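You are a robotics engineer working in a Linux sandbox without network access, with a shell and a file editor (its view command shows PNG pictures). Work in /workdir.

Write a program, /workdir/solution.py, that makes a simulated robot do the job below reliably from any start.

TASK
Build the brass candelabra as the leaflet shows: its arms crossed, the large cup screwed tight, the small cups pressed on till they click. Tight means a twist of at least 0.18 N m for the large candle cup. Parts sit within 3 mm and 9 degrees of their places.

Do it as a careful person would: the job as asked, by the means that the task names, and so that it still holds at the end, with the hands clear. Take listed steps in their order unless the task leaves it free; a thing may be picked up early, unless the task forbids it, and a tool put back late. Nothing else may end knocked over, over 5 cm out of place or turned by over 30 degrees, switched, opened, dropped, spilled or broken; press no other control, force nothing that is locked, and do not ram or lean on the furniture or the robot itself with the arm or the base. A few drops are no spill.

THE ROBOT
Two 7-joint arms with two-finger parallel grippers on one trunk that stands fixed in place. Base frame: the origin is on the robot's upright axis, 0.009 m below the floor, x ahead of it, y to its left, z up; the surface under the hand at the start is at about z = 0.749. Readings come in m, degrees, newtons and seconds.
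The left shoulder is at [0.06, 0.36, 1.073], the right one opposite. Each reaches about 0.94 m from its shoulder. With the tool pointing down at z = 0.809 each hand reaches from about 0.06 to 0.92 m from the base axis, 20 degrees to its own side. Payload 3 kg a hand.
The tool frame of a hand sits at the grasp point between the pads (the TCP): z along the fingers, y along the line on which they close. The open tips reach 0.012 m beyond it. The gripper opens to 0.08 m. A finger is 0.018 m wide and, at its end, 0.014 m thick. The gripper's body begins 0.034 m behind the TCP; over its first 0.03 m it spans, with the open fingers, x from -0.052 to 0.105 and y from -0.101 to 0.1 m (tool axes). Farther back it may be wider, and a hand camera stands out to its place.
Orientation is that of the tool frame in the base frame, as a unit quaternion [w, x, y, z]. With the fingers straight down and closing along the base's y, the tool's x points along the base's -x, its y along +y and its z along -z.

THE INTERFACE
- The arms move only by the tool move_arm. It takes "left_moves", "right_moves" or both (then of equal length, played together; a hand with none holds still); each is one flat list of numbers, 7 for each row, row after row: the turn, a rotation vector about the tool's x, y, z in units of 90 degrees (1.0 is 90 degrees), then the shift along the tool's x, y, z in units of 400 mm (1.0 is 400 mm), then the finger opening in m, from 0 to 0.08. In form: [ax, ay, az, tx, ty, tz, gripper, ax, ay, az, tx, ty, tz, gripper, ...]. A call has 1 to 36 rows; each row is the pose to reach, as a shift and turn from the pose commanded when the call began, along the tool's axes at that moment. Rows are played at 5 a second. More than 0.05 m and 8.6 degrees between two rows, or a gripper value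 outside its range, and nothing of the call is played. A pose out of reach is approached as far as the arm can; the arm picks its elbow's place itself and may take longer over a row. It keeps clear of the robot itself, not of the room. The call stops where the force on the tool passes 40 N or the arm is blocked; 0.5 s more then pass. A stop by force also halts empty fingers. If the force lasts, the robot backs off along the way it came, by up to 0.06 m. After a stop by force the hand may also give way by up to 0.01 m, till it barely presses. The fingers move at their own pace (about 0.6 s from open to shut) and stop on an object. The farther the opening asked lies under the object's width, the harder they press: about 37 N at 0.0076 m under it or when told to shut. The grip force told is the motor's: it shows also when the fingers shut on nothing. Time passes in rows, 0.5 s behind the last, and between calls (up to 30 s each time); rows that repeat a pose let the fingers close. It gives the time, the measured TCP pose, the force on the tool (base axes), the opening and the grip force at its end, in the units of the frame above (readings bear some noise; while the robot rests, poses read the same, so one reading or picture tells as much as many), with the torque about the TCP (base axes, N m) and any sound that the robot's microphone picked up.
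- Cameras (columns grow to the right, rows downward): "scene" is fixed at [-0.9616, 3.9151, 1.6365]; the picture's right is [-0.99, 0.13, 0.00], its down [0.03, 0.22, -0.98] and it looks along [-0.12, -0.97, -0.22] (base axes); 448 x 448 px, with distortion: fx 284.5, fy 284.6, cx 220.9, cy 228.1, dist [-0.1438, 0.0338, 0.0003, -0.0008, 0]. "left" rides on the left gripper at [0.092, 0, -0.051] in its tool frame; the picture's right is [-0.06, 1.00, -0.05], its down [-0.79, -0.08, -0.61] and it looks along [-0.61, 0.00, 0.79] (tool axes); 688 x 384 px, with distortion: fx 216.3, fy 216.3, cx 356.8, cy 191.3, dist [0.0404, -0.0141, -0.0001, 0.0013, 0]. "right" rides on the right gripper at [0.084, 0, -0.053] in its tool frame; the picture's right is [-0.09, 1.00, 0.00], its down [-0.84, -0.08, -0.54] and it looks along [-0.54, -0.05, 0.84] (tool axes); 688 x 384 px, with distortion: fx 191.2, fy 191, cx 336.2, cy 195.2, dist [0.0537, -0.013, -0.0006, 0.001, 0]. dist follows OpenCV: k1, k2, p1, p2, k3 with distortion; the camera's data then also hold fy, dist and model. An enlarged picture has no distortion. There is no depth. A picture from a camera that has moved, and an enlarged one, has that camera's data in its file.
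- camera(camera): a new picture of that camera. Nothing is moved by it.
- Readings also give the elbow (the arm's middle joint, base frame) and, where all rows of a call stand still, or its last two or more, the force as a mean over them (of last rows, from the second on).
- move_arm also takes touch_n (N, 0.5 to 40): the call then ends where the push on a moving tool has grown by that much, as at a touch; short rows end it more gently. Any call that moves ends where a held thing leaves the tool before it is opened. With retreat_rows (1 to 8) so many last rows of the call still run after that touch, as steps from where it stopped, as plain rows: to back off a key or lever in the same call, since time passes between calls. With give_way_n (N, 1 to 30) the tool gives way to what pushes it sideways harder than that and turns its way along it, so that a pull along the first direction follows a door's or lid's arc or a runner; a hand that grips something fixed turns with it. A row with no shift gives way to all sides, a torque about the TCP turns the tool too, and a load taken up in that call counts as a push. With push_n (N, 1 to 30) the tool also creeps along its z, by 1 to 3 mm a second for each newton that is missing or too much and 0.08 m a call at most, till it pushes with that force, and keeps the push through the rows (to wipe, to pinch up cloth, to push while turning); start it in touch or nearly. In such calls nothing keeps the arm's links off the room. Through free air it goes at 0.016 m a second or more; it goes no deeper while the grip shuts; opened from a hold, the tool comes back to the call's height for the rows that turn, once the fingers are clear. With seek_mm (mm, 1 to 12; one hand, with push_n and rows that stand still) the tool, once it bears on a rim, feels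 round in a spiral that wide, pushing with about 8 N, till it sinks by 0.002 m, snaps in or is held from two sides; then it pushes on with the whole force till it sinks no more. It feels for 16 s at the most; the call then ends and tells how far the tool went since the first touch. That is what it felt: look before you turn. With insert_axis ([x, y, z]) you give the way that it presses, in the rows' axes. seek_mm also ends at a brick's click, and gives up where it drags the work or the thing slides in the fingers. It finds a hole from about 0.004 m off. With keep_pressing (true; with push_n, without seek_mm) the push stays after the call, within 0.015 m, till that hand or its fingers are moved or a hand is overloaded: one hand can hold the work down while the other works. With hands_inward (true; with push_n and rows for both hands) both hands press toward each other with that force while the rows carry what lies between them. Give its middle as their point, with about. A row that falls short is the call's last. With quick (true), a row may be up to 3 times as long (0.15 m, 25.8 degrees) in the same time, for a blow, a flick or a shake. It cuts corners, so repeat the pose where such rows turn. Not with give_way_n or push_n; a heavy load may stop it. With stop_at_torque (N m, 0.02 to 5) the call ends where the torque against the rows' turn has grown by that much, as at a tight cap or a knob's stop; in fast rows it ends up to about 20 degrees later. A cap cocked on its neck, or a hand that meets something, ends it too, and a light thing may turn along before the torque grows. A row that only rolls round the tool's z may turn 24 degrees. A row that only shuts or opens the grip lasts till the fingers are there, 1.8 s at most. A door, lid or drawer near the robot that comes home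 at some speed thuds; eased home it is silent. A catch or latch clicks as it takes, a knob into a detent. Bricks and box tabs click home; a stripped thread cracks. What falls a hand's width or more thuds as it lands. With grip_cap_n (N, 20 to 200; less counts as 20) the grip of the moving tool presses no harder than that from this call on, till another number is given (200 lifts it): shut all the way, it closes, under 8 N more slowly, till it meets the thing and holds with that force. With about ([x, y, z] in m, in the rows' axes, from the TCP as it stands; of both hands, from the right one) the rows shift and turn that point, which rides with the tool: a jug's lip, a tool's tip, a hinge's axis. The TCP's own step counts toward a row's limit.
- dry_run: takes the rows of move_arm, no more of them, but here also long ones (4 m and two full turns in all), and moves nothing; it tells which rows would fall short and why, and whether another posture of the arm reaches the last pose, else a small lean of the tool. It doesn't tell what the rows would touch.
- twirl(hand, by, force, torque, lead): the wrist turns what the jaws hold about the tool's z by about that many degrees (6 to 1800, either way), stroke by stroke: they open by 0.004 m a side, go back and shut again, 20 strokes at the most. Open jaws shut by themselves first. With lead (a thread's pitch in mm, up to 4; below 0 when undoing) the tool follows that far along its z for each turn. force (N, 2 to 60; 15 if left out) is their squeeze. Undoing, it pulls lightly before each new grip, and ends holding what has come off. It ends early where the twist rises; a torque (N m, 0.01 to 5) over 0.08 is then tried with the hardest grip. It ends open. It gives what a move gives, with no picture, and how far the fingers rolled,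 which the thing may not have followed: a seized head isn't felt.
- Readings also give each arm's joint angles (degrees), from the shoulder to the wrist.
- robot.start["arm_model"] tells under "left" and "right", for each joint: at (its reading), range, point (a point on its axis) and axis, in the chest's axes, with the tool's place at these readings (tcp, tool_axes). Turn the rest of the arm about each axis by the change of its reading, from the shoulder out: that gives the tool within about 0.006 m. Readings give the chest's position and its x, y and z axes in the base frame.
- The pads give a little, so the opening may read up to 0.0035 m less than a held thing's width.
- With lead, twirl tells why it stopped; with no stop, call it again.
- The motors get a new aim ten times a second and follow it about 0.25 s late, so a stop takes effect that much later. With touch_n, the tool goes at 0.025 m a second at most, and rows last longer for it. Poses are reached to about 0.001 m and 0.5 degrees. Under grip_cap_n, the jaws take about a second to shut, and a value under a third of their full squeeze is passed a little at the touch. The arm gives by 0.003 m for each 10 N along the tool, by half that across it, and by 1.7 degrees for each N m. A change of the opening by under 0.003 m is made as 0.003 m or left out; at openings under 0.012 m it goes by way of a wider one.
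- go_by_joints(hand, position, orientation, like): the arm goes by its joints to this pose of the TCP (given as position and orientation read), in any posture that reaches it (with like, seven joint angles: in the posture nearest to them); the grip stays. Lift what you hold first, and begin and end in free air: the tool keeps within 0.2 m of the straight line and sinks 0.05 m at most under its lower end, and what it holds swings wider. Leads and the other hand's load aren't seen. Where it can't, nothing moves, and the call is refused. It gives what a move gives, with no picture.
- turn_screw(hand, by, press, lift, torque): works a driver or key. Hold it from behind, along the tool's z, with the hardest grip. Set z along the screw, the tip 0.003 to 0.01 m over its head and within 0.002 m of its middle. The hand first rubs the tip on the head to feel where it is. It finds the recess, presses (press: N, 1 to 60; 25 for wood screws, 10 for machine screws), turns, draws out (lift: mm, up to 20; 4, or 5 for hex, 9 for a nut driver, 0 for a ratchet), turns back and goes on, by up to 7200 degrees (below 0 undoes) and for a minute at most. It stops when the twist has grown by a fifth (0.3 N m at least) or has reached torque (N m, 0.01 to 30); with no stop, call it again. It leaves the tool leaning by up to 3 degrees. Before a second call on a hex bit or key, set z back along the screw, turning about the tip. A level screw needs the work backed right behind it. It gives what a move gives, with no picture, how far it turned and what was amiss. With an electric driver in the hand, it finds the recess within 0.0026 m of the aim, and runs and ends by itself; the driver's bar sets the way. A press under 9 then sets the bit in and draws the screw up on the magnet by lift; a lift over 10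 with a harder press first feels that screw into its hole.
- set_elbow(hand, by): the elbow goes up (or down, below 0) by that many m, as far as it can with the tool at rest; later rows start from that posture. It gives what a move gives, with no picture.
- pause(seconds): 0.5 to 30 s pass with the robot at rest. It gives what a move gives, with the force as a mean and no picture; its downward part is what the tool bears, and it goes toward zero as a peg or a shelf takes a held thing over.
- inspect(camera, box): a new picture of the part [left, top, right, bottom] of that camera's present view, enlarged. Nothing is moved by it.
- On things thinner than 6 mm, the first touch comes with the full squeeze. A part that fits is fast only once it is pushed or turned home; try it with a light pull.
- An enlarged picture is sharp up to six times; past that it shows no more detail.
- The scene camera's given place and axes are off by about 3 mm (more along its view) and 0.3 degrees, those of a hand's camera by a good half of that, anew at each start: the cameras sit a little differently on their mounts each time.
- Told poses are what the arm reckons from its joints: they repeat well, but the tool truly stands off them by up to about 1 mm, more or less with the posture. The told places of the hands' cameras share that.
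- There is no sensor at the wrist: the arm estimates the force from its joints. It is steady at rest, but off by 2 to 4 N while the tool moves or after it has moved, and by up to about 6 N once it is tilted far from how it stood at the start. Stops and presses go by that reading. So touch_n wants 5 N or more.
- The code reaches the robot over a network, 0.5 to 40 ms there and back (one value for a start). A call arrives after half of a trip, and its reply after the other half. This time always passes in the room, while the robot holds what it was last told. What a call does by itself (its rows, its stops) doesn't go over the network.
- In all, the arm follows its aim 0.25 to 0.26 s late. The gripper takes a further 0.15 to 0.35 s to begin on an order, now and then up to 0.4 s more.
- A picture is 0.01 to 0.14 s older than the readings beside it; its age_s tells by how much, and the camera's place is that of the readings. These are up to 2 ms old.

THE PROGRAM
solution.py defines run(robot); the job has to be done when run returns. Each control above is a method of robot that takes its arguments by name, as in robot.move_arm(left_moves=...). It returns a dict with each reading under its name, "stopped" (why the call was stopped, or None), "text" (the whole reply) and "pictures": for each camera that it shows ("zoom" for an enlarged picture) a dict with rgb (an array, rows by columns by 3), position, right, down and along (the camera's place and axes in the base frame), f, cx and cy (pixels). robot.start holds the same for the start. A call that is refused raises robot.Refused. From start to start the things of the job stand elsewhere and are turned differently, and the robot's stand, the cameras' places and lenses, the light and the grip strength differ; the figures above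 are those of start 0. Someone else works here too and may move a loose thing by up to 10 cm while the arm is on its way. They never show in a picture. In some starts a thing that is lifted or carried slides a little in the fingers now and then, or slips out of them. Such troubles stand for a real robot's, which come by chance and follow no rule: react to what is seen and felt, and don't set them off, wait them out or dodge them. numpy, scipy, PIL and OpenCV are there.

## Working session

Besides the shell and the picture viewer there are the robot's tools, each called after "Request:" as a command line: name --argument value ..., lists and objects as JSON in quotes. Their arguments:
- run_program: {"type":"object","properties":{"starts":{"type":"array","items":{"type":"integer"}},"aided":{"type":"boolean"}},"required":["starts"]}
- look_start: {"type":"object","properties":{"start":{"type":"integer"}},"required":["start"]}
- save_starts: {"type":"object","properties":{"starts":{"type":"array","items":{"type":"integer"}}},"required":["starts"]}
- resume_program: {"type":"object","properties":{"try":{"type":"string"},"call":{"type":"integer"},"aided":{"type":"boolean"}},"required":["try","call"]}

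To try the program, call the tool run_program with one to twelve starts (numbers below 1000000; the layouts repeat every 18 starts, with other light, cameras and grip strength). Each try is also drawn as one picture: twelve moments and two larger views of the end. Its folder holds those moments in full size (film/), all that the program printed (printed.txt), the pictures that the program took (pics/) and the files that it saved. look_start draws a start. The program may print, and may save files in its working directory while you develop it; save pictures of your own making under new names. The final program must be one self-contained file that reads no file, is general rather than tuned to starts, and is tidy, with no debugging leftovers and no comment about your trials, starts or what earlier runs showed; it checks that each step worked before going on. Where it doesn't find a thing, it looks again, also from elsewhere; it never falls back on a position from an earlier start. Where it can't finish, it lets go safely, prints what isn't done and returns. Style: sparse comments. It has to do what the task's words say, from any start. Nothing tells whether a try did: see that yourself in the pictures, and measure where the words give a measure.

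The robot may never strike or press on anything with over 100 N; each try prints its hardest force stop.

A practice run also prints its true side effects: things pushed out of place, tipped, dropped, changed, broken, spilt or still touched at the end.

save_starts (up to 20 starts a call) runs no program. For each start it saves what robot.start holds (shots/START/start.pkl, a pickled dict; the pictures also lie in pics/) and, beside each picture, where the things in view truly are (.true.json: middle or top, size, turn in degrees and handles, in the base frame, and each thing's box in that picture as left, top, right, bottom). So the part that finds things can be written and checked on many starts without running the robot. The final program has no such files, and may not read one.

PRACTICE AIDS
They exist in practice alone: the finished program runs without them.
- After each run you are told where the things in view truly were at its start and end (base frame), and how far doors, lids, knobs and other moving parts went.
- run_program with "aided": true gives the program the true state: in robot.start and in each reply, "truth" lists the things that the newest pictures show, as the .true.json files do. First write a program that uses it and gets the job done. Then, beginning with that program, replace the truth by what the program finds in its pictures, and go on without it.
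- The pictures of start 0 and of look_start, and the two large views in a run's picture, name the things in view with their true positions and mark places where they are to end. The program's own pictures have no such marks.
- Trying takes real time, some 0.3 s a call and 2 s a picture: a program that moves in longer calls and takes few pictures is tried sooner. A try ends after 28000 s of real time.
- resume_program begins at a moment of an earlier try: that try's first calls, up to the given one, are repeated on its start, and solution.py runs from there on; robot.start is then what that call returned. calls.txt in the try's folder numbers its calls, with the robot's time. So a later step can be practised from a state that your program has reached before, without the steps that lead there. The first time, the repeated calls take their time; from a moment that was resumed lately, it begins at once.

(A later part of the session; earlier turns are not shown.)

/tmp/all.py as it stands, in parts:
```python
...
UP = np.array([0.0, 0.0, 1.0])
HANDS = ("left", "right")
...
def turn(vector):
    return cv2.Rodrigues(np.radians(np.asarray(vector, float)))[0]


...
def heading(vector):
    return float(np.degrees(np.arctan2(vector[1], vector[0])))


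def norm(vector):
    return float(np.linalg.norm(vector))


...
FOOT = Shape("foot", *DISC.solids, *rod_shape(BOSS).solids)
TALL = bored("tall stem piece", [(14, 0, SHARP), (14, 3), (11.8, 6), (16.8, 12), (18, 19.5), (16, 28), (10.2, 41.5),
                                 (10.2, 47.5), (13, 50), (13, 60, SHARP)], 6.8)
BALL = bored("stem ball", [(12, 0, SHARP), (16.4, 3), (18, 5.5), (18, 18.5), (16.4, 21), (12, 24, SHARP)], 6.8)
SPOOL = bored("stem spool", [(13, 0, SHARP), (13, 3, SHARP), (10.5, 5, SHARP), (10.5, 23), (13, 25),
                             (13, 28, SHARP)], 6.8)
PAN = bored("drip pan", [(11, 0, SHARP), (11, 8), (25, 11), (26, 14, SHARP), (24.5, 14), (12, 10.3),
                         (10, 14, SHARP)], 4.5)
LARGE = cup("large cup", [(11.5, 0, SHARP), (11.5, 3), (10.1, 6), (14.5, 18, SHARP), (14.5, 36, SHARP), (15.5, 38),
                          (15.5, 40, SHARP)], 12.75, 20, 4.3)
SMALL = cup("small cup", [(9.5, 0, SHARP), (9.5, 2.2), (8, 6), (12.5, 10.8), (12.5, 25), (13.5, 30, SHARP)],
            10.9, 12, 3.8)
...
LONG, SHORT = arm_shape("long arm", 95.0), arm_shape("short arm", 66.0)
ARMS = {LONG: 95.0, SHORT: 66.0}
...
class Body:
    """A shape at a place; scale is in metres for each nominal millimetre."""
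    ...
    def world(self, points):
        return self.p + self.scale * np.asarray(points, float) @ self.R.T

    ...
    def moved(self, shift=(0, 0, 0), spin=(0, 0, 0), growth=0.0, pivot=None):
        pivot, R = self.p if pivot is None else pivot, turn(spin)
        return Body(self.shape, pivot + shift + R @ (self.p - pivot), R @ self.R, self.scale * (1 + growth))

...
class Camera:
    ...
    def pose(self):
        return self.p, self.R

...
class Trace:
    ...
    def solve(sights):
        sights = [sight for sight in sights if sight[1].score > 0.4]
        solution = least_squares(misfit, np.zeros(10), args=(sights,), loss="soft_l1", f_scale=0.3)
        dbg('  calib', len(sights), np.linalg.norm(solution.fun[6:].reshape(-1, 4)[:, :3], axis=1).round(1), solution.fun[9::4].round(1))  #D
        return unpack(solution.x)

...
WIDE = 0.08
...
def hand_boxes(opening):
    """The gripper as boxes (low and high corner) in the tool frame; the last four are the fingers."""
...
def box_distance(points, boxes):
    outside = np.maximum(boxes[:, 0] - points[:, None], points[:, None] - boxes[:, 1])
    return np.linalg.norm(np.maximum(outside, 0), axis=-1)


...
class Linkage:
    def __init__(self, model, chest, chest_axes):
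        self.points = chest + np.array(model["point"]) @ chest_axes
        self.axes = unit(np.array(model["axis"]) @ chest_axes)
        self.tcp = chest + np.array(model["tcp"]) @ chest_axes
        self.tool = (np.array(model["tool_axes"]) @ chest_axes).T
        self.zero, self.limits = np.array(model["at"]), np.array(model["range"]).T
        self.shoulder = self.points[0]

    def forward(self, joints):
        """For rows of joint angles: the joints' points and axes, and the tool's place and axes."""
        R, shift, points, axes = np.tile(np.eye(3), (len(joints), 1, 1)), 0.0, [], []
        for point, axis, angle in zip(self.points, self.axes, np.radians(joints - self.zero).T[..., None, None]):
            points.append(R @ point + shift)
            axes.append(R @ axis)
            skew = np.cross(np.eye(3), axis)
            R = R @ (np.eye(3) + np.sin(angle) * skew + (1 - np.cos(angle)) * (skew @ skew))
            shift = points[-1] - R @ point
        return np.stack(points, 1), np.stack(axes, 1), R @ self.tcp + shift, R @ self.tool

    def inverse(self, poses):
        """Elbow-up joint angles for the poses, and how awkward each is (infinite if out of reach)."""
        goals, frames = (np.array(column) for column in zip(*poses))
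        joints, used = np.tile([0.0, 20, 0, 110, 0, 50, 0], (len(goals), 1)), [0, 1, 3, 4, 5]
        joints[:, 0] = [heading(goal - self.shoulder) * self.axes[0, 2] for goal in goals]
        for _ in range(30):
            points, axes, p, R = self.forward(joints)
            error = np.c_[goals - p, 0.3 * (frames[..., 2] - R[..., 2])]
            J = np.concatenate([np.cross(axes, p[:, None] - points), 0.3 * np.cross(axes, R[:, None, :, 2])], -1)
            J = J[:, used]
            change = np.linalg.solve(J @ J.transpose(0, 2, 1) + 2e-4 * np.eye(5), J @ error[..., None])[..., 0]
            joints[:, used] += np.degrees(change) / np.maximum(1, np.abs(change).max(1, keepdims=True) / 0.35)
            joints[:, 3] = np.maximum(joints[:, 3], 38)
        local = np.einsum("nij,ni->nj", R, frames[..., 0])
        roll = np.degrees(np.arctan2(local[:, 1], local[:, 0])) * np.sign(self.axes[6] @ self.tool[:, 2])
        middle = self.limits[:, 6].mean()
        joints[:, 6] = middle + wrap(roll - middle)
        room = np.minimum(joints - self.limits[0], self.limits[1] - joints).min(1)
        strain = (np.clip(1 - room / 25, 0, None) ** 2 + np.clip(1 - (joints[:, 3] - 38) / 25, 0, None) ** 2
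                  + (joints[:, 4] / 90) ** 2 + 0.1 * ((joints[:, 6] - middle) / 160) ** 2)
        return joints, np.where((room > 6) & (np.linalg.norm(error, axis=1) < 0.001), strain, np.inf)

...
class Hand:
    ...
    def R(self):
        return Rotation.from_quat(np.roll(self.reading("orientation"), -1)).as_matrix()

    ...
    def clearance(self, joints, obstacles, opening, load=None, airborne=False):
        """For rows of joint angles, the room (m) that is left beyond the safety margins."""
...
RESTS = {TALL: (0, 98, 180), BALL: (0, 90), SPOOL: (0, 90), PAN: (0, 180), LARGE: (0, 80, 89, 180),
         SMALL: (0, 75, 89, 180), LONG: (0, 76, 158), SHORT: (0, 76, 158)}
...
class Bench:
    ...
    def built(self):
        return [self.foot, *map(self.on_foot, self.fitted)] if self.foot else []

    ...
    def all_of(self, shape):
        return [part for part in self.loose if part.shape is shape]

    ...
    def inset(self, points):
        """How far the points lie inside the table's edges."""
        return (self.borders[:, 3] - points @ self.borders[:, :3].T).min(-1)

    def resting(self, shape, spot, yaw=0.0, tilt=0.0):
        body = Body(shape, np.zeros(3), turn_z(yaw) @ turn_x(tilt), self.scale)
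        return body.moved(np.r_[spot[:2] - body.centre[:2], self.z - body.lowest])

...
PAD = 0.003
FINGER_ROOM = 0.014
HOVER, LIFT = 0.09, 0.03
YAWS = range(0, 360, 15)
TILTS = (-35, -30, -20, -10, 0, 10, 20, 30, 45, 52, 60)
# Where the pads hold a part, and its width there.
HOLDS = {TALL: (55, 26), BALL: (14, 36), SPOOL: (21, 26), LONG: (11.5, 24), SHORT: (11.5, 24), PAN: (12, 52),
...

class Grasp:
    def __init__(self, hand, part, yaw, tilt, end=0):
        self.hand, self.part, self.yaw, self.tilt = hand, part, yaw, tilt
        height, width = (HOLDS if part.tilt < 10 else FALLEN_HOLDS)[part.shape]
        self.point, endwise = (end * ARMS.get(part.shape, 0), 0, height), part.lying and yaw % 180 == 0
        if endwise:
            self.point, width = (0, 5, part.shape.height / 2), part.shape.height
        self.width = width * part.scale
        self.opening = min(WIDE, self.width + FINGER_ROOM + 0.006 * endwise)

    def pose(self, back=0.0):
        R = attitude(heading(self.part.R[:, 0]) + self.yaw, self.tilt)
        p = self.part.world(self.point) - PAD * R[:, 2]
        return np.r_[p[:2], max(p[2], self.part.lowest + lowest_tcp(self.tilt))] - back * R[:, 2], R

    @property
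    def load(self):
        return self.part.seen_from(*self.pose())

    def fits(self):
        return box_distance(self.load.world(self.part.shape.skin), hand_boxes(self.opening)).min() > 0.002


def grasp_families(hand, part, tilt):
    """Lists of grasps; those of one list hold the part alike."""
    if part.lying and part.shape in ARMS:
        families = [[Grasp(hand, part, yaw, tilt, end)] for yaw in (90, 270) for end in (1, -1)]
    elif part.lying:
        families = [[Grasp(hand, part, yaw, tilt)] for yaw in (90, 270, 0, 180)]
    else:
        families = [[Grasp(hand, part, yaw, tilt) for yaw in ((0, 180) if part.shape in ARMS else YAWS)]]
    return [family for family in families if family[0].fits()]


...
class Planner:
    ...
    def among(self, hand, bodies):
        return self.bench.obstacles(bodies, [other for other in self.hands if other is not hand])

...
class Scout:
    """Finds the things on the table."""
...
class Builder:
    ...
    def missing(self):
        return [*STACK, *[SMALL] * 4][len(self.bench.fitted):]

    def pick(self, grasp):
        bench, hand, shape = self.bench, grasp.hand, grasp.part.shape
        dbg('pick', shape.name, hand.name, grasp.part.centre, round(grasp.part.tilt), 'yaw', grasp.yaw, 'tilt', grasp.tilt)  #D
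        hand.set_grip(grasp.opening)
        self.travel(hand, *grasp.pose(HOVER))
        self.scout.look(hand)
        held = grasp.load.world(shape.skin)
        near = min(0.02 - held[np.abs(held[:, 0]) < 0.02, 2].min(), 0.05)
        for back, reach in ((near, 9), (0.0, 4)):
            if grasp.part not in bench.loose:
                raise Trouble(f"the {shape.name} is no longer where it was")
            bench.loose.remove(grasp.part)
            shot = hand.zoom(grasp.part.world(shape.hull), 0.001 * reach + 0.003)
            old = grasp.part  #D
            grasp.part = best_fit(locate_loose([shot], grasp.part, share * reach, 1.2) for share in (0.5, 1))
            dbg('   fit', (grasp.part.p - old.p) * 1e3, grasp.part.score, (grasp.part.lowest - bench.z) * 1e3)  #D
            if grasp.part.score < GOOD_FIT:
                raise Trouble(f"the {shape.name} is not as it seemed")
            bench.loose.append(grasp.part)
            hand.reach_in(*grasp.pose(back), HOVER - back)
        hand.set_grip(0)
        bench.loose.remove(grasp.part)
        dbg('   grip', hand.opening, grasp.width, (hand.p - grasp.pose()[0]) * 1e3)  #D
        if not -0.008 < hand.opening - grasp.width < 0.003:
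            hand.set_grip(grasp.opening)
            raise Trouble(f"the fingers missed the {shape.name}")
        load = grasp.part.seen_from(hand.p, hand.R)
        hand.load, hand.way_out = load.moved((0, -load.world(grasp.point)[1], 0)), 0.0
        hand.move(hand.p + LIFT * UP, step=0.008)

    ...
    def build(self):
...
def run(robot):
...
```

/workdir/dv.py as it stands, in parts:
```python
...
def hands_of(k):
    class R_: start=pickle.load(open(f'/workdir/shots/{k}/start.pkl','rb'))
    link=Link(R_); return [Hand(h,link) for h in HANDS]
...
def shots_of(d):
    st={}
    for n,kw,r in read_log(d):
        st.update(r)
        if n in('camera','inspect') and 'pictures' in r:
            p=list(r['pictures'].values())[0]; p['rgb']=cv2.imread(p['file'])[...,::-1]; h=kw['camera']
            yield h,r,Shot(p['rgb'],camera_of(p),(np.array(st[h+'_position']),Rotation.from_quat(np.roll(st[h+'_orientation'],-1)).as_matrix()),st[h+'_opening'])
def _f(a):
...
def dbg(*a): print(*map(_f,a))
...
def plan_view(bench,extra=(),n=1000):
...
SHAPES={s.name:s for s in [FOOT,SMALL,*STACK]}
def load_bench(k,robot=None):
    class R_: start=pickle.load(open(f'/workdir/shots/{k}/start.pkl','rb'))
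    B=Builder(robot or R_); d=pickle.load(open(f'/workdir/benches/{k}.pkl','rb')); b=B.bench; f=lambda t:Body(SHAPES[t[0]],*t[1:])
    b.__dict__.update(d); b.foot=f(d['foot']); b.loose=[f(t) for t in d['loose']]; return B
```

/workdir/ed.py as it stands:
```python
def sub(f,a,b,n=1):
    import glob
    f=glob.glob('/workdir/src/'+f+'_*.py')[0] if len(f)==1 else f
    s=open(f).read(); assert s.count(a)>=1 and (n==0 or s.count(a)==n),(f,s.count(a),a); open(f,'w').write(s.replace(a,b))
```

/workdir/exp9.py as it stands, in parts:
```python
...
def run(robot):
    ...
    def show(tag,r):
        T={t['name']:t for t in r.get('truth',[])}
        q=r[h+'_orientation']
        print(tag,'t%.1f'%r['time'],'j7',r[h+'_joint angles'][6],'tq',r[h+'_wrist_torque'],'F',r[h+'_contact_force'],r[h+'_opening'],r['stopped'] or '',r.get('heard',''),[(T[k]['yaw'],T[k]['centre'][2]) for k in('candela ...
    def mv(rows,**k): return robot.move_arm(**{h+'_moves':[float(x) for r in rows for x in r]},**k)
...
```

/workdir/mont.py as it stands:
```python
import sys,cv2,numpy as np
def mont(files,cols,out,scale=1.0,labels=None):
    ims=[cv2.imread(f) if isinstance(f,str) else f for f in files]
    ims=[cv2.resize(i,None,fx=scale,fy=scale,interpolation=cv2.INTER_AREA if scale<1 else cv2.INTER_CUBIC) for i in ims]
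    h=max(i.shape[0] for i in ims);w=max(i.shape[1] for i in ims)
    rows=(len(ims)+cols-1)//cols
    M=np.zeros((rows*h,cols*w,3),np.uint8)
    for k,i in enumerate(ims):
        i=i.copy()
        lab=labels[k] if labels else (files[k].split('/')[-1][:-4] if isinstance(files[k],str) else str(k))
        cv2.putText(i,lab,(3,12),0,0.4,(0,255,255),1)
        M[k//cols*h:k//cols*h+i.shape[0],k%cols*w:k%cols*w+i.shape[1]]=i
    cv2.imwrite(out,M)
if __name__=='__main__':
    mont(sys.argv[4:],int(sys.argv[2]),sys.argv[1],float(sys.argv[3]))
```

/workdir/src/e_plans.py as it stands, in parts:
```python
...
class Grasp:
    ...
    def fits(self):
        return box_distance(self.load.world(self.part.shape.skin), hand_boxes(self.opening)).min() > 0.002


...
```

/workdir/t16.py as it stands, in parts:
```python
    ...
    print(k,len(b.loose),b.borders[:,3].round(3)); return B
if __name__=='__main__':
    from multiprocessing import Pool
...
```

```bash
cd /workdir && cat ed.py && python - <<'E'
from ed import sub
sub('c','''        for _ in range(30):
''','''        for _ in range(16):
''')
sub('c','''            J = J[:, used]
            change = np.linalg.solve(J @ J.transpose(0, 2, 1) + 2e-4 * np.eye(5), J @ error[..., None])[..., 0]
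''','''            J, damping = J[:, used], np.multiply.outer(1e-5 + 0.5 * (error ** 2).sum(1), np.eye(5))
            change = np.linalg.solve(J @ J.transpose(0, 2, 1) + damping, J @ error[..., None])[..., 0]
''')
sub('e','''    else:
        families = [[Grasp(hand, part, yaw, tilt) for yaw in ((0, 180) if part.shape in ARMS else YAWS)]]
''','''    elif part.shape in ARMS:
        families = [[Grasp(hand, part, yaw, tilt) for yaw in (0, 180)]]
    else:
        outward = heading(part.p - hand.linkage.shoulder) - heading(part.R[:, 0])
        families = [[Grasp(hand, part, outward + yaw, tilt) for yaw in (*YAWS, 173, 187)]]
''')
E
cat > fz.py <<'E'
"""planner fuzz with ideal kinematics and vision"""
import os
os.environ['OMP_NUM_THREADS']=os.environ['OPENBLAS_NUM_THREADS']='1'
import dv,traceback
from dv import *
cv2.setNumThreads(1)
KS=[0,1,2,3,4,5,6,8,10,11,13,14,16,17]
class Dummy:
    def __init__(s,h): s.tool=(h.p,h.R)
    def behind(s,*a): return s
class Fake:
    class Refused(Exception): pass
    def __init__(s,k): s.start=pickle.load(open(f'/workdir/shots/{k}/start.pkl','rb')); s.width=0.02; s.n=0; s.notes=[]
    def state(s,h,p,R,j=None):
        if j is None:
            J,st=h.linkage.inverse([(p,R)]); j=J[0]
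            e=norm(h.linkage.forward(J)[2][0]-p)
            if e>0.002: s.notes.append('short %.0f'%(e*1e3)); dv.dbg('SHORT',e)
        s.n+=1
        return {h.name+'_position':p,h.name+'_orientation':np.roll(Rotation.from_matrix(R).as_quat(),1),h.name+'_joint angles':j,'stopped':None,'heard':None}
    def move_arm(s,**kw):
        h=[h for h in s.B.hands if h.name+'_moves' in kw][0]; row=np.array(kw[h.name+'_moves'][-7:])
        r=s.state(h,h.p+h.R@row[3:6]*0.4,h.R@turn(row[:3]*90)); r[h.name+'_opening']=row[6] or s.width
        if 'push_n' in kw: r['heard']='snap'
        return r
    def go_by_joints(s,hand,position,orientation,like):
        h=s.B.hands[HANDS.index(hand)]
        r=s.state(h,np.array(position),Rotation.from_quat(np.roll(orientation,-1)).as_matrix(),np.array(like))
        if h.load is not None and s.slips and s.rng.random()<s.pslip:
            s.slips-=1; b=s.B.bench; r[hand+'_opening']=0.0
            b.loose.append(scatter(s.B,h.load.shape,s.rng,h.p if s.rng.random()<.5 else b.foot.p,0.07,0.0,True)); dv.dbg('FELL',b.loose[-1].centre,round(b.loose[-1].tilt))
        return r
    def pause(s,**kw): return {'stopped':None}
def scatter(B,shape,rng,near,sd,gap,fallen,like=None):
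    b=B.bench; pts=np.concatenate([x.world(x.shape.skin) for x in b.loose+b.built()]+[b.leaflet]); pts=pts[pts[:,2]<b.z+0.06]; tree=cKDTree(pts[:,:2])
    from scipy.spatial import Delaunay
    D=Delaunay(b.leaflet[:,:2])
    for i in range(100000):
        spot=np.r_[near[:2]+rng.normal(size=2)*sd*(1+i/200),b.z] if near is not None else np.r_[rng.uniform([0.3,-0.45],[0.9,0.55]),b.z]
        tilt=like.tilt if like else rng.choice([*RESTS[shape],RESTS[shape][1]]) if fallen else 89 if shape is LARGE or (shape is SMALL and B.cups_lie) else 0
        part=b.resting(shape,spot,rng.uniform(0,360),tilt); sk=part.world(shape.skin)
        if b.inset(sk).min()<0.03 or tree.query(sk[:,:2])[0].min()<gap+0.003 or (D.find_simplex(sk[:,:2])>=0).any(): continue
        if np.linalg.norm((sk-b.foot.p)[:,:2],axis=1).min()<60*b.scale+gap: continue
        if near is None and cKDTree(b.leaflet[:,:2]).query(sk[:,:2])[0].min()<0.04: continue
        if min(norm(spot+0.03*UP-h.linkage.shoulder) for h in B.hands)>(0.93 if shape is TALL and not tilt else 0.9): continue
        return part
def make(seed):
    rng=np.random.default_rng(seed); k=KS[seed%len(KS)]; r=Fake(k); B=load_bench(k,r); r.B=B; r.rng=rng; b=B.bench
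    r.slips=3; r.pslip=0.05; B.cups_lie=rng.random()<.45
    if seed>=1000:
        b.foot=b.foot.moved(np.r_[rng.normal(size=2)*0.025,0],UP*rng.uniform(0,90)); b.loose=[]
        for sh in [LONG,SHORT,TALL,BALL,SPOOL,PAN,LARGE]+[SMALL]*4: b.loose.append(scatter(B,sh,rng,None,0,0.02,False))
    elif seed<100: r.slips=0
    return r,B
def go(seed,verbose=False):
    log=[]; t=time.time()
    dv.dbg=lambda *a: log.append(' '.join(map(dv._f,a))) if not str(a[0]).startswith('   ') or 'route' in a[0] else None
    r,B=make(seed); b=B.bench
    def loc(shots,body,*a,**k): x=body.moved(); x.score=0.9; return x
    dv.locate=loc; Hand.zoom=lambda h,*a:Dummy(h); dv.screw_tight=lambda *a:None
    Scout.survey=Scout.get_bearings=Scout.study_arm=lambda *a:None
    B.mover=r.rng.integers(0,16) if seed>=100 else -1
    def look(h):
        B.mover-=1
        if B.mover==-1: b.loose.remove(B.g.part); b.loose.append(scatter(B,B.g.part.shape,r.rng,B.g.part.centre,0.05,0.005,False,B.g.part)); dv.dbg('MOVED',b.loose[-1].centre)
    B.scout.look=look
    pick=B.pick
    def p(g): r.width=g.width; B.g=g; pick(g)
    B.pick=p; res='ok'
    try: B.build()
    except Trouble as e: res=str(e)
    except Exception: res=traceback.format_exc()[-600:]
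    os.makedirs('/tmp/fz',exist_ok=True); open(f'/tmp/fz/{seed}.txt','w').write('\n'.join(log)+'\n')
    tr=collections.Counter(l[8:] for l in log if l.startswith('TROUBLE') and 'slipped' not in l and 'no longer' not in l)
    if res!='ok':
        cv2.imwrite(f'/tmp/fz/{seed}.png',plan_view(b,[x.world(x.shape.skin) for x in b.all_of(B.missing()[0])] if B.missing() else [])[120:780,100:1100])
        f=lambda p:(p.shape.name,p.p,p.R,p.scale)
        pickle.dump(dict(foot=f(b.foot),loose=list(map(f,b.loose)),fitted=list(map(f,b.fitted)),seats=list(map(f,B.seats))),open(f'/tmp/fz/{seed}.pkl','wb'))
    out=f"{seed} {res} picks {sum(l.startswith('pick') for l in log)} foot {sum('MOVE FOOT' in l for l in log)} {dict(tr)} {r.notes[:3]} {time.time()-t:.0f}s"
    return (out,B) if verbose else out
def failed(seed):
    r,B=make(seed); d=pickle.load(open(f'/tmp/fz/{seed}.pkl','rb')); f=lambda t:Body(SHAPES[t[0]],*t[1:]); b=B.bench
    b.foot=f(d['foot']); b.loose=list(map(f,d['loose'])); b.fitted=list(map(f,d['fitted'])); B.seats=list(map(f,d['seats'])); return B
if __name__=='__main__':
    from multiprocessing import Pool
    seeds=[s for a in sys.argv[1:] for s in (range(*map(int,a.split(':'))) if ':' in a else [int(a)])]
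    with Pool(2,maxtasksperchild=5) as P:
        for o in P.imap(go,seeds): print(o,flush=True)
E
timeout 560 python fz.py 0:14
```

```text
def sub(f,a,b,n=1):
    import glob
    f=glob.glob('/workdir/src/'+f+'_*.py')[0] if len(f)==1 else f
    s=open(f).read(); assert s.count(a)>=1 and (n==0 or s.count(a)==n),(f,s.count(a),a); open(f,'w').write(s.replace(a,b))
0 ok picks 18 foot 0 {} [] 93s
1 ok picks 18 foot 0 {} [] 110s
2 ok picks 17 foot 0 {} [] 106s
3 ok picks 12 foot 0 {} [] 24s
4 ok picks 16 foot 0 {} [] 68s
5 ok picks 19 foot 0 {} [] 65s
6 no arm can get at the tall stem piece picks 0 foot 0 {'no arm can get at the tall stem piece': 21} [] 30s
7 ok picks 13 foot 0 {} [] 24s
8 ok picks 18 foot 0 {} [] 93s
9 ok picks 13 foot 0 {} [] 31s
10 ok picks 15 foot 0 {} [] 43s
11 ok picks 13 foot 0 {} [] 32s
12 ok picks 12 foot 0 {} [] 27s
13 ok picks 13 foot 0 {} [] 31s
```

```bash
cd /workdir && cat > t21.py <<'E'
from dv import *
B=load_bench(6); b=B.bench; part=b.all_of(TALL)[0]
for h in B.hands:
  L=h.linkage; out=heading(part.p-L.shoulder)-heading(part.R[:,0]); print(h.name,part.p,L.shoulder,norm((part.p-L.shoulder)[:2]))
  for tilt in (30,40,45,52,60,70,-35,-45):
    for y in ((173,180,187) if tilt>0 else (0,)):
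        g=Grasp(h,part,out+y,tilt); P=[g.pose(),(g.pose()[0]+LIFT*UP,g.pose()[1]),g.pose(HOVER)]
        j,s=L.inverse(P); _,_,p,R=L.forward(j)
        print(tilt,y,g.fits(),j[0].round(),s.round(2),round(norm(p[0]-P[0][0])*1e3,1),(h.clearance(j,B.planner.among(h,[]),0.04)*1e3).round())
E
python t21.py; python - <<'E'
import fz,cProfile,pstats
cProfile.run('fz.go(4)','/tmp/p'); pstats.Stats('/tmp/p').sort_stats('cumtime').print_stats(22)
E
```

```text
left [0.8782 0.0064 0.7298] [0.0601 0.36   1.0731] 0.8912116311799808
30 173 True [  23.   84.    0.   38.    7.   33. -192.] [inf inf 0.3] 49.6 [-6. -6.  4.]
30 180 True [  23.   84.    0.   38.   -0.   32. -180.] [ inf  inf 0.07] 47.7 [-6. -6. -1.]
30 187 True [  24.   84.    0.   38.   -7.   33. -168.] [ inf  inf 0.07] 49.6 [-6. -6. -5.]
40 173 True [  24.   83.    0.   40.   14.   18. -199.] [1.28 0.87  inf] 0.2 [-6. -6. 30.]
40 180 True [  23.   82.    0.   41.   -0.   16. -180.] [0.92 0.4  0.07] 0.2 [-6. -6. 23.]
40 187 True [  23.   83.    0.   40.  -14.   18. -161.] [1.01 0.45 0.16] 0.2 [-6. -6. 17.]
45 173 True [  25.   82.    0.   43.   23.   10. -207.] [inf inf inf] 0.2 [-6. -6. 40.]
45 180 True [  23.   82.    0.   45.   -0.    8. -180.] [0.7  0.28 0.07] 0.2 [-6. -6. 33.]
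45 187 True [  22.   82.    0.   43.  -23.   10. -153.] [0.85 0.39 0.48] 0.2 [-6. -6. 27.]
52 173 True [ 27.  85.   0.  40.  45.   4. 133.] [ inf  inf 0.41] 0.2 [-6. -6. 55.]
52 180 True [  23.   84.    0.   45.   -0.   -2. -180.] [0.73 0.25 0.2 ] 0.2 [-6. -6. 48.]
52 187 True [  20.   85.    0.   40.  -45.    4. -133.] [1.32 0.75  inf] 0.2 [-6. -6. 40.]
60 173 True [  16.   89.    0.   38.  -57.  -11. -150.] [inf inf inf] 27.9 [-27.  -5.  42.]
60 180 True [  23.   90.    0.   40.    0.   -9. -180.] [1.35 0.43  inf] 0.2 [-6. -6. 53.]
60 187 True [  31.   89.    0.   38.   57.  -11. -210.] [inf inf inf] 27.4 [-6. -6. 42.]
70 173 True [  18.   96.    0.   38.  -32.  -20. -155.] [inf inf inf] 66.1 [-80. -46.  -8.]
70 180 True [  23.   98.    0.   38.   -0.  -18. -180.] [inf inf inf] 76.3 [-66.  -6.   3.]
70 187 True [  29.   96.    0.   38.   32.  -20. -205.] [inf inf inf] 66.0 [-51. -12.   3.]
-35 0 True [23. 84.  0. 38. -0. 25.  0.] [ inf 0.68 0.01] 29.1 [-6. -6. 37.]
-45 0 True [23. 82.  0. 45. -0.  8.  0.] [0.64 0.21 0.01] 0.0 [-6. -6. 46.]
right [0.8782 0.0064 0.7298] [ 0.0601 -0.36    1.0731] 0.8964425083963293
30 173 True [  24.   84.    0.   38.   -7.   33. -168.] [ inf  inf 0.07] 64.1 [-25. -17.  -6.]
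30 180 True [  24.   84.    0.   38.    0.   33. -180.] [ inf  inf 0.07] 63.5 [-32. -23.  -6.]
30 187 True [  24.   84.    0.   38.    7.   33. -192.] [ inf  inf 0.29] 64.1 [-39. -30.  -6.]
40 173 True [  24.   86.    0.   38.  -13.   20. -162.] [ inf 0.76 0.15] 32.6 [-21.  -6.  -6.]
40 180 True [  24.   86.    0.   38.    0.   19. -180.] [ inf 0.69 0.07] 28.3 [-28. -14.  -6.]
40 187 True [  24.   86.    0.   38.   13.   20. -198.] [ inf 1.08  inf] 32.7 [-38. -23.  -6.]
45 173 True [  23.   86.    0.   38.  -20.   13. -156.] [ inf 0.59 0.43] 8.4 [-17.  -6.  -3.]
45 180 True [  24.   85.    0.   39.    0.   11. -180.] [1.23 0.48 0.07] 0.1 [-27. -14.  -6.]
45 187 True [  25.   86.    0.   38.   20.   13. -204.] [inf inf inf] 8.6 [-38. -23.  -6.]
52 173 True [  22.   88.    0.   38.  -38.    6. -140.] [ inf 0.88  inf] 22.0 [-23.  -9.  -2.]
52 180 True [  24.   87.    0.   39.    0.    1. -180.] [1.24 0.43 0.18] 0.1 [-28. -18.  -6.]
52 187 True [  27.   88.    0.   38.   38.    6. -220.] [ inf  inf 0.49] 22.2 [-44. -27.  -6.]
60 173 True [  31.   90.    0.   38.   50.  -10. -203.] [inf inf inf] 27.5 [-21.  -6.  -2.]
60 180 True [  24.   92.    0.   38.   -0.   -7. -180.] [inf 0.7 inf] 34.1 [-35. -20.  -6.]
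60 187 True [  17.   90.    0.   38.  -50.  -10. -157.] [inf inf inf] 28.2 [-38. -20.  -6.]
70 173 True [  29.   96.    0.   38.   32.  -19. -205.] [inf inf inf] 71.8 [-52. -19.  -4.]
70 180 True [  24.   98.    0.   38.   -0.  -17. -180.] [inf inf inf] 90.7 [-72. -30.  -6.]
70 187 True [  19.   96.    0.   38.  -32.  -19. -155.] [inf inf inf] 71.8 [-80. -48.  -8.]
-35 0 True [24. 85.  0. 38.  0. 26.  0.] [ inf  inf 0.01] 42.4 [-29. -17.  -6.]
-45 0 True [24. 85.  0. 39.  0. 11. -0.] [1.16 0.41 0.01] 0.0 [-27. -14.  -6.]
Mon Jan  4 21:19:13 2027    /tmp/p

         97254308 function calls (97240197 primitive calls) in 93.041 seconds

   Ordered by: cumulative time
   List reduced from 508 to 22 due to restriction <22>

   ncalls  tottime  percall  cumtime  percall filename:lineno(function)
        1    0.000    0.000   93.041   93.041 {built-in method builtins.exec}
        1    0.000    0.000   93.041   93.041 <string>:1(<module>)
        1    0.000    0.000   93.041   93.041 /workdir/fz.py:55(go)
        1    0.000    0.000   93.018   93.018 /tmp/all.py:1866(build)
       19    0.000    0.000   93.000    4.895 /tmp/all.py:1849(step)
       15    0.001    0.000   76.041    5.069 /tmp/all.py:1785(mount)
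     2105    0.552    0.000   71.735    0.034 /tmp/all.py:1183(rate)
        5    0.000    0.000   63.269   12.654 /tmp/all.py:1724(shift)
        5    0.008    0.002   54.930   10.986 /tmp/all.py:1316(indirect)
     5646    4.091    0.001   53.440    0.009 /tmp/all.py:666(inverse)
      220    0.148    0.001   40.949    0.186 /tmp/all.py:1290(best_setting)
    96780   12.341    0.000   40.372    0.000 /tmp/all.py:655(forward)
     6246    5.875    0.001   31.605    0.005 /tmp/all.py:842(clearance)
      956    0.020    0.000   22.611    0.024 /tmp/all.py:1203(best_grasp)
      956    0.009    0.000   21.167    0.022 /tmp/all.py:1199(rate_grasps)
    95147    7.624    0.000   13.668    0.000 /tmp/all.py:636(box_distance)
      242    0.024    0.000   13.393    0.055 /tmp/all.py:1233(best_mounting)
       33    0.001    0.000   12.990    0.394 /tmp/all.py:1416(travel)
       39    0.003    0.000   12.933    0.332 /tmp/all.py:898(travel)
       39    0.090    0.002   12.872    0.330 /tmp/all.py:860(route)
```

View /tmp/fz/6.png

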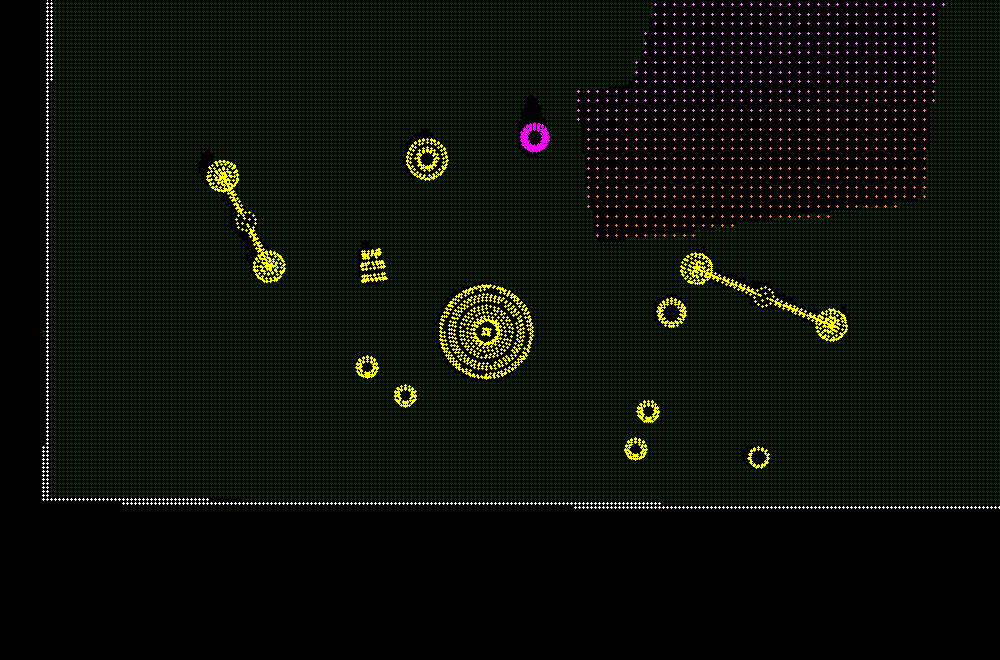

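```bash
cd /workdir && grep -h "pick tall" runs/014_start6/dbg.txt runs/021_start24/dbg.txt; cat > t21.py <<'E'
from dv import *
B=load_bench(6); b=B.bench; part=b.all_of(TALL)[0]
h=B.hands[0]
L=h.linkage; out=heading(part.p-L.shoulder)-heading(part.R[:,0]); O=B.planner.among(h,[])
Y=np.arange(-39,40,3); print('    ',' '.join('%3d'%y for y in Y))
for tilt in (35,40,45,50,55,60,65,70,80,-35,-40,-45,-50,-55):
    G=[Grasp(h,part,out+y+180*(tilt>0),tilt) for y in Y]; row=[]
    for g in G:
        P=[g.pose(),(g.pose()[0]+LIFT*UP,g.pose()[1]),g.pose(HOVER/2),g.pose(HOVER)]
        j,s=L.inverse(P); _,_,p,R=L.forward(j)
        row.append('  .' if norm(p[0]-P[0][0])>0.001 else '  j' if np.isinf(s[0]) else '  h' if np.isinf(s).any() else '%3d'%(h.clearance(j,O,0.04).min()*1e3))
    print('%4d'%tilt,' '.join(row))
E
python t21.py
```

```text
146 186 pick tall stem piece left [0.8777 0.0080 0.7604] 0 yaw 135 tilt 52
166 227 pick tall stem piece left [0.5803 0.3502 0.7603] 0 yaw 135 tilt 45
168 204 pick tall stem piece left [0.8777 0.0067 0.7597] 0 yaw 135 tilt 52
213 287 pick tall stem piece left [0.5802 0.3505 0.7598] 0 yaw 135 tilt 45
     -39 -36 -33 -30 -27 -24 -21 -18 -15 -12  -9  -6  -3   0   3   6   9  12  15  18  21  24  27  30  33  36  39
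  35   .   .   .   .   .   .   .   .   .   .   .   .   .   .   .   .   .   .   .   .   .   .   .   .   .   .   .
  40   .   .   .   .   .   .   .   .   .   j   j   h  -6  -6  -6  -6  -6  -6   .   .   .   .   .   .   .   .   .
  45   .   .   .   .   .   .   .   j   j   j   j   j   h  -6  -6  -6  -6  -6  -6  -6   .   .   .   .   .   .   .
  50   .   .   .   .   .   .   0   j   j   j   j   j   h  -6   h   h   h  -6  -6  -6  -6   .   .   .   .   .   .
  55   .   .   .   .   .   .   .   .   .   .   .   .   .  -6   .   .   .   .   .   .   .   .   .   .   .   .   .
  60   .   .   .   .   .   .   .   .   .   .   .   .   .   h   .   .   .   .   .   .   .   .   .   .   .   .   .
  65   .   .   .   .   .   .   .   .   .   .   .   .   .   .   .   .   .   .   .   .   .   .   .   .   .   .   .
  70   .   .   .   .   .   .   .   .   .   .   .   .   .   .   .   .   .   .   .   .   .   .   .   .   .   .   .
  80   .   .   .   .   .   .   .   .   .   .   .   .   .   .   .   .   .   .   .   .   .   .   .   .   .   .   .
 -35   .   .   .   .   .   .   .   .   .   .   .   .   .   .   .   .   .   .   .   .   .   .   .   .   .   .   .
 -40   .   .   .   .   .   .   .   .   .  -6  -6  -6  -6  -6  -6  -6  -6  -6   .   .   .   .   .   .   .   .   .
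 -45   .   .   .   .   .   .   .  -3  -6  -6  -6  -6  -6  -6  -6  -6  -6  -6  -6  -6   .   .   .   .   .   .   .
 -50   .   .   .   .   .   5   2   0  -3  -6   h   h   h  -6   h   h   h  -6  -6  -6  -6  -6   .   .   .   .   .
 -55   .   .  24  18  13   8   4   0  -1   h   .   .   .  -6   .   .   .   h   h   h   h  -6  -6  -6  -6   .   .
```

```bash
cd /workdir && grep -h " pick " runs/02[13]*/dbg.txt runs/017*/dbg.txt | sed -E 's/.*pick (.*) (left|right) \[.*\] ([0-9]+) yaw (-?[0-9]+) tilt (.*)/\1 \3 \5/' | awk '{t=$(NF-1); $(NF-1)=(t<10?"up":t>170?"inv":"lying"); print}' | sort | uniq -c | tr '\n' ';' | tr -s ' '; python - <<'E'
from ed import sub
sub('c','''        self.shoulder = self.points[0]
''','''        self.shoulder, self.skews = self.points[0], np.cross(np.eye(3), self.axes[:, None])
''')
sub('c','''        for point, axis, angle in zip(self.points, self.axes, np.radians(joints - self.zero).T[..., None, None]):
            points.append(R @ point + shift)
            axes.append(R @ axis)
            skew = np.cross(np.eye(3), axis)
            R = R @ (np.eye(3) + np.sin(angle) * skew + (1 - np.cos(angle)) * (skew @ skew))
            shift = points[-1] - R @ point
''','''        angles = np.radians(joints - self.zero)[..., None, None]
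        turns = np.eye(3) + np.sin(angles) * self.skews + (1 - np.cos(angles)) * (self.skews @ self.skews)
        for i, (point, axis) in enumerate(zip(self.points, self.axes)):
            points.append(R @ point + shift)
            axes.append(R @ axis)
            R = R @ turns[:, i]
            shift = points[-1] - R @ point
''')
sub('e','''TILTS = (-35, -30, -20, -10, 0, 10, 20, 30, 45, 52, 60)
''','''STRETCHED_YAWS = (*range(-36, 37, 3), *range(144, 217, 3))
TILTS = (-50, -45, -35, -30, -20, -10, 0, 10, 20, 30, 45, 52, 60)
''')
sub('e','''class Grasp:
''','''def is_far(hand, part):
    return norm((part.p - hand.linkage.shoulder)[:2]) > 0.83


class Grasp:
''')
sub('e','''        self.opening = min(WIDE, self.width + FINGER_ROOM + 0.006 * endwise)
''','''        self.opening = min(WIDE, self.width + FINGER_ROOM + 0.006 * endwise)
        self.depth = PAD + np.array([0.008, 0.008, 0]) * (is_far(hand, part) and not part.lying)
''')
sub('e','''        p = self.part.world(self.point) - PAD * R[:, 2]
''','''        p = self.part.world(self.point) - self.depth * R[:, 2]
''')
sub('e','''        families = [[Grasp(hand, part, outward + yaw, tilt) for yaw in (*YAWS, 173, 187)]]
''','''        yaws = STRETCHED_YAWS if is_far(hand, part) else YAWS
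        families = [[Grasp(hand, part, outward + yaw, tilt) for yaw in yaws]]
''')
E
python t21.py; python - <<'E'
from dv import *
B=load_bench(6); b=B.bench; h=B.hands[0]; b.scale=0.00092
print('            ',' '.join('%7d'%t for t in TILTS))
for sh in RESTS:
    for r in RESTS[sh]:
        part=b.resting(sh,np.array([.5,.2,0]),0,r); row=[]
        for t in TILTS:
            g=Grasp(h,part,90 if part.lying else 0,t,1 if sh in ARMS and r else 0); q=g.load.world(g.point)*1e3
            row.append('%3d,%2d%s'%(q[0],q[2],' ' if g.fits() else 'x'))
        print('%-8s%4d'%(sh.name[:8],r),' '.join(row))
E
```

```text
 6 drip pan up -10; 1 drip pan up -20; 1 drip pan up -30; 11 drip pan up 0; 1 drip pan up 10; 1 drip pan up 20; 1 drip pan up 30; 2 large cup lying -10; 10 large cup lying -20; 1 large cup lying -30; 2 large cup lying -35; 1 large cup lying 45; 9 large cup lying 52; 1 large cup lying 60; 20 large cup up 0; 22 long arm up 0; 1 short arm up -10; 26 short arm up 0; 7 small cup lying -10; 19 small cup lying -20; 3 small cup lying -30; 8 small cup lying -35; 8 small cup lying 0; 3 small cup lying 10; 1 small cup lying 20; 2 small cup lying 30; 3 small cup lying 45; 3 small cup lying 52; 10 small cup lying 60; 2 small cup up -10; 1 small cup up -30; 2 small cup up -35; 67 small cup up 0; 1 small cup up 30; 8 stem ball lying -10; 1 stem ball lying 30; 3 stem ball up 0; 4 stem ball up 30; 18 stem ball up 45; 6 stem spool up -10; 2 stem spool up -20; 12 stem spool up 0; 1 stem spool up 10; 1 tall stem piece up 0; 23 tall stem piece up 45; 1 tall stem piece up 52;     -39 -36 -33 -30 -27 -24 -21 -18 -15 -12  -9  -6  -3   0   3   6   9  12  15  18  21  24  27  30  33  36  39
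  35   .   .   .   .   .   .   .   .   .   .   h  -6  -6  -6  -6  -6  -6   .   .   .   .   .   .   .   .   .   .
  40   .   .   .   .   .   .   j   j   j   j   j   h  -6  -6  -6  -6  -6  -6  -6  -6  -6   .   .   .   .   .   .
  45   .   .   .   .  -3   j   j   j   j   j   j   j   h  -6   h  -6  -6  -6  -6  -6  -6  -6  -6   .   .   .   .
  50   .   .   .   5   3   1   0   1   j   j   j   j   j  -6   h   h   h  -6  -6  -6  -6  -6  -6  -6   .   .   .
  55   .   .  16  14  12  10   8   3  -1   h   .   .   .  -6   .   .   .   h  -6  -6  -6  -6  -6  -6  -6   .   .
  60   .   .  26  23  20  16  11   5   .   .   .   .   .   h   .   .   .   .   .  -6  -6  -6  -6  -6  -6   .   .
  65   .  39  35  30  25  19  14   .   .   .   .   .   .   h   .   .   .   .   .   .  -6  -6  -6  -6  -6 -12   .
  70   .  32  32  32  28  22   .   .   .   .   .   .   .   .   .   .   .   .   .   .   .  -6  -6  -6  -6 -10   .
  80   .   .  11  11   .   .   .   .   .   .   .   .   .   .   .   .   .   .   .   .   .   .   .  -6  -6   .   .
 -35   .   .   .   .   .   .   .   .   .   .  -6  -6  -6  -6  -6  -6  -6   .   .   .   .   .   .   .   .   .   .
 -40   .   .   .   .   .   .   1  -4  -6  -6  -6  -6  -6  -6  -6  -6  -6  -6  -6  -6  -6   .   .   .   .   .   .
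 -45   .   .   .   .  12   7   3   0  -3  -6  -6  -6   h  -6   h  -6  -6  -6  -6  -6  -6  -6  -6   .   .   .   .
 -50   .   .  26  21  15  10   5   1  -1  -3   h   h   h  -6   h   h   h  -6  -6  -6  -6  -6  -6  -6  -6   .   .
 -55   .  35  30  25  19  14   9   4   0   h   .   .   .  -6   .   .   .   h   h   h   h   h   h  -6  -6  -6   .
                 -50     -45     -35     -30     -20     -10       0      10      20      30      45      52      60
tall ste   0   6, 8    0, 2    0, 3    0, 3    0, 2    0, 2    0, 2    0, 2    0, 2    0, 2    0, 2    0, 2    0, 2 
tall ste  98  32,30   21,24    4, 8    0, 3    0, 2    0, 2    0, 2    0, 2    0, 2    0, 2    0, 2    0, 2   -6, 6 
tall ste 180  19,19    9,12    0, 3    0, 3    0, 2    0, 3    0, 3    0, 2    0, 3    0, 2    0, 3    0, 3    0, 3 
stem bal   0  34,32   24,27    6,11    0, 4    0, 3    0, 3    0, 3    0, 3    0, 3    0, 4   -1, 4   -1, 4   -9, 8 
stem bal  90  32,29   21,24    4, 8    0, 3    0, 2    0, 3    0, 3    0, 2    0, 2    0, 3    0, 2    0, 2   -6, 6 
stem spo   0  30,28   19,22    2, 6    0, 2    0, 3    0, 3    0, 3    0, 3    0, 2    0, 2    0, 3    0, 3   -3, 5 
stem spo  90  35,32   24,27    6,12    1, 5    0, 4    0, 3    0, 3    0, 3    0, 4   -1, 5   -1, 4   -2, 4  -10, 8 
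drip pan   0  36,33   25,28    7,13    1, 5    0, 5    0, 4    0, 3    0, 4    0, 5   -1, 5   -2, 5   -2, 5  -11, 9 
drip pan 180  30,28   20,23    3, 7    0, 3    0, 2    0, 2    0, 2    0, 2    0, 3    0, 2    0, 2    0, 2   -4, 5 
large cu   0  24,23   14,17    0, 3    0, 3    0, 3    0, 3    0, 3    0, 3    0, 3    0, 3    0, 3    0, 3    0, 3 
large cu  80  33,30   22,25    4,10    0, 2    0, 3    0, 2    0, 2    0, 3    0, 2    0, 3    0, 2    0, 2   -7, 7 
large cu  89  34,31   23,26    5,10    0, 3    0, 2    0, 2    0, 2    0, 2    0, 2    0, 3    0, 3    0, 3   -8, 7 
large cu 180  37,34   26,29    7,14    2, 6    1, 6    0, 5    0, 3    0, 5   -1, 6   -2, 6   -3, 6   -3, 5  -11, 9 
small cu   0  29,27   19,22    2, 5    0, 3    0, 3    0, 3    0, 3    0, 3    0, 2    0, 2    0, 3    0, 3   -3, 4 
small cu  75  34,31   23,26    5,11    0, 3    0, 3    0, 2    0, 2    0, 2    0, 2    0, 3    0, 3    0, 3   -8, 8 
small cu  89  35,32   24,27    6,12    1, 4    0, 4    0, 3    0, 2    0, 3    0, 4   -1, 4   -1, 4   -1, 4  -10, 8 
small cu 180  39,35   28,31    9,16    3, 9    2, 8    0, 7    0, 6    0, 7   -2, 8   -3, 9   -5, 8   -5, 7  -14,11 
long arm   0  36,33x  25,28x   7,13x   1, 6x   0, 5x   0, 4    0, 3    0, 4    0, 5   -1, 6   -2, 5x  -3, 5x -11, 9x
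long arm  76  31,29   20,23    3, 7    0, 2    0, 2    0, 3    0, 3    0, 2    0, 2    0, 3    0, 2    0, 3   -5, 6 
long arm 158  38,35   27,30    9,16x   3, 8x   1, 8x   0, 7x   0, 6x   0, 7x  -1, 8x  -3, 8x  -4, 7x  -5, 7x -13,11x
short ar   0  36,33   25,28    7,13x   1, 6x   0, 5    0, 4    0, 3    0, 4    0, 5   -1, 6x  -2, 5x  -3, 5x -11, 9x
short ar  76  31,29   20,23    3, 7    0, 2x   0, 2x   0, 3x   0, 3x   0, 2x   0, 2x   0, 3x   0, 2x   0, 3x  -5, 6 
short ar 158  38,35   27,30    9,16x   3, 8x   1, 8x   0, 7x   0, 6x   0, 7x  -1, 8x  -3, 8x  -4, 7x  -5, 7x -13,11x
```

```bash
cd /workdir && python - <<'E'
from ed import sub
sub('e','''45, 52, 60)''','''45, 52, 60, 70)''')
sub('e','''        return box_distance(self.load.world(self.part.shape.skin), hand_boxes(self.opening)).min() > 0.002
''','''        """Tells if the pads get down to the part, and the gripper goes round it."""
        load = self.load
        return (norm(load.world(self.point) - PAD * UP) < 0.017
                and box_distance(load.world(load.shape.skin), hand_boxes(self.opening)).min() > 0.002)
''')
E
timeout 575 python fz.py 6 100:124
```

```text
6 ok picks 14 foot 0 {} [] 26s
100 ok picks 23 foot 1 {} [] 92s
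101 ok picks 15 foot 0 {} [] 19s
102 ok picks 17 foot 0 {} [] 45s
103 ok picks 23 foot 0 {} ['short 9'] 64s
104 ok picks 15 foot 0 {} [] 30s
105 ok picks 13 foot 0 {} [] 22s
106 ok picks 22 foot 0 {} [] 94s
107 ok picks 14 foot 0 {} [] 28s
108 ok picks 15 foot 0 {} [] 38s
109 ok picks 14 foot 0 {} [] 28s
110 ok picks 13 foot 0 {} [] 25s
111 ok picks 14 foot 0 {} [] 29s
112 ok picks 24 foot 0 {} [] 94s
113 ok picks 23 foot 3 {} [] 101s
114 ok picks 25 foot 1 {} [] 110s
115 ok picks 19 foot 0 {} [] 38s
116 ok picks 24 foot 0 {} [] 83s
117 ok picks 22 foot 1 {} [] 63s
118 ok picks 22 foot 0 {} [] 73s
119 lf.mount()
    ~~~~~~~~~~^^
  File "/tmp/all.py", line 1807, in mount
    self.shift(parts, seat)
    ~~~~~~~~~~^^^^^^^^^^^^^
  File "/tmp/all.py", line 1739, in shift
    blocker, lane = self.planner.in_the_way(parts[0])
                    ~~~~~~~~~~~~~~~~~~~~~~~^^^^^^^^^^
  File "/tmp/all.py", line 1232, in in_the_way
    costs = self.rate_grasps(grasps, self.among(hand, []))
  File "/tmp/all.py", line 1211, in rate_grasps
    return self.rate(grasps[0].hand, [grasp.pose() for grasp in grasps], obstacles, grasps[0].opening,
                     ~~~~~~^^^
IndexError: list index out of range
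 picks 5 foot 0 {} [] 10s
```

```bash
cd /workdir && tail -8 /tmp/fz/119.txt; grep -n -B3 -A1 SHORT /tmp/fz/103.txt; grep -E "FELL|FOOT|MOVED" /tmp/fz/113.txt; (nohup python fz.py 1000:1060 > /tmp/fz_a.txt 2>&1 &)
```

```text
pick tall stem piece left [ 0.424 -0.057  0.762] 0 yaw 220.3 tilt 45
MOUNT stem ball 0.184
pick stem ball right [ 0.456 -0.233  0.744] 0 yaw 332.7 tilt 45
MOUNT long arm 0.008122
pick long arm right [ 0.595 -0.295  0.75 ] 0 yaw 0 tilt 0
FELL [0.511 0.154 0.75 ] 158
TROUBLE the long arm slipped out of the fingers
MOUNT long arm inf
18-pick stem ball right [ 0.616 -0.403  0.757] 0 yaw 25.55 tilt 45
19-FELL [0.829 0.194 0.757] 0
20-TROUBLE the stem ball slipped out of the fingers
21:SHORT 0.00937
22-MOUNT stem ball 1.114
FELL [0.483 0.04  0.767] 0
MOVE FOOT right [ 0.6   -0.07   0.749] 0.016
MOVED [ 0.406 -0.171  0.762]
FELL [0.661 0.029 0.762] 75
MOVE FOOT left [ 0.5   -0.15   0.749] 0.016
FELL [ 0.618 -0.105  0.764] 0
MOVE FOOT left [0.48  0.19  0.749] 0.016
```

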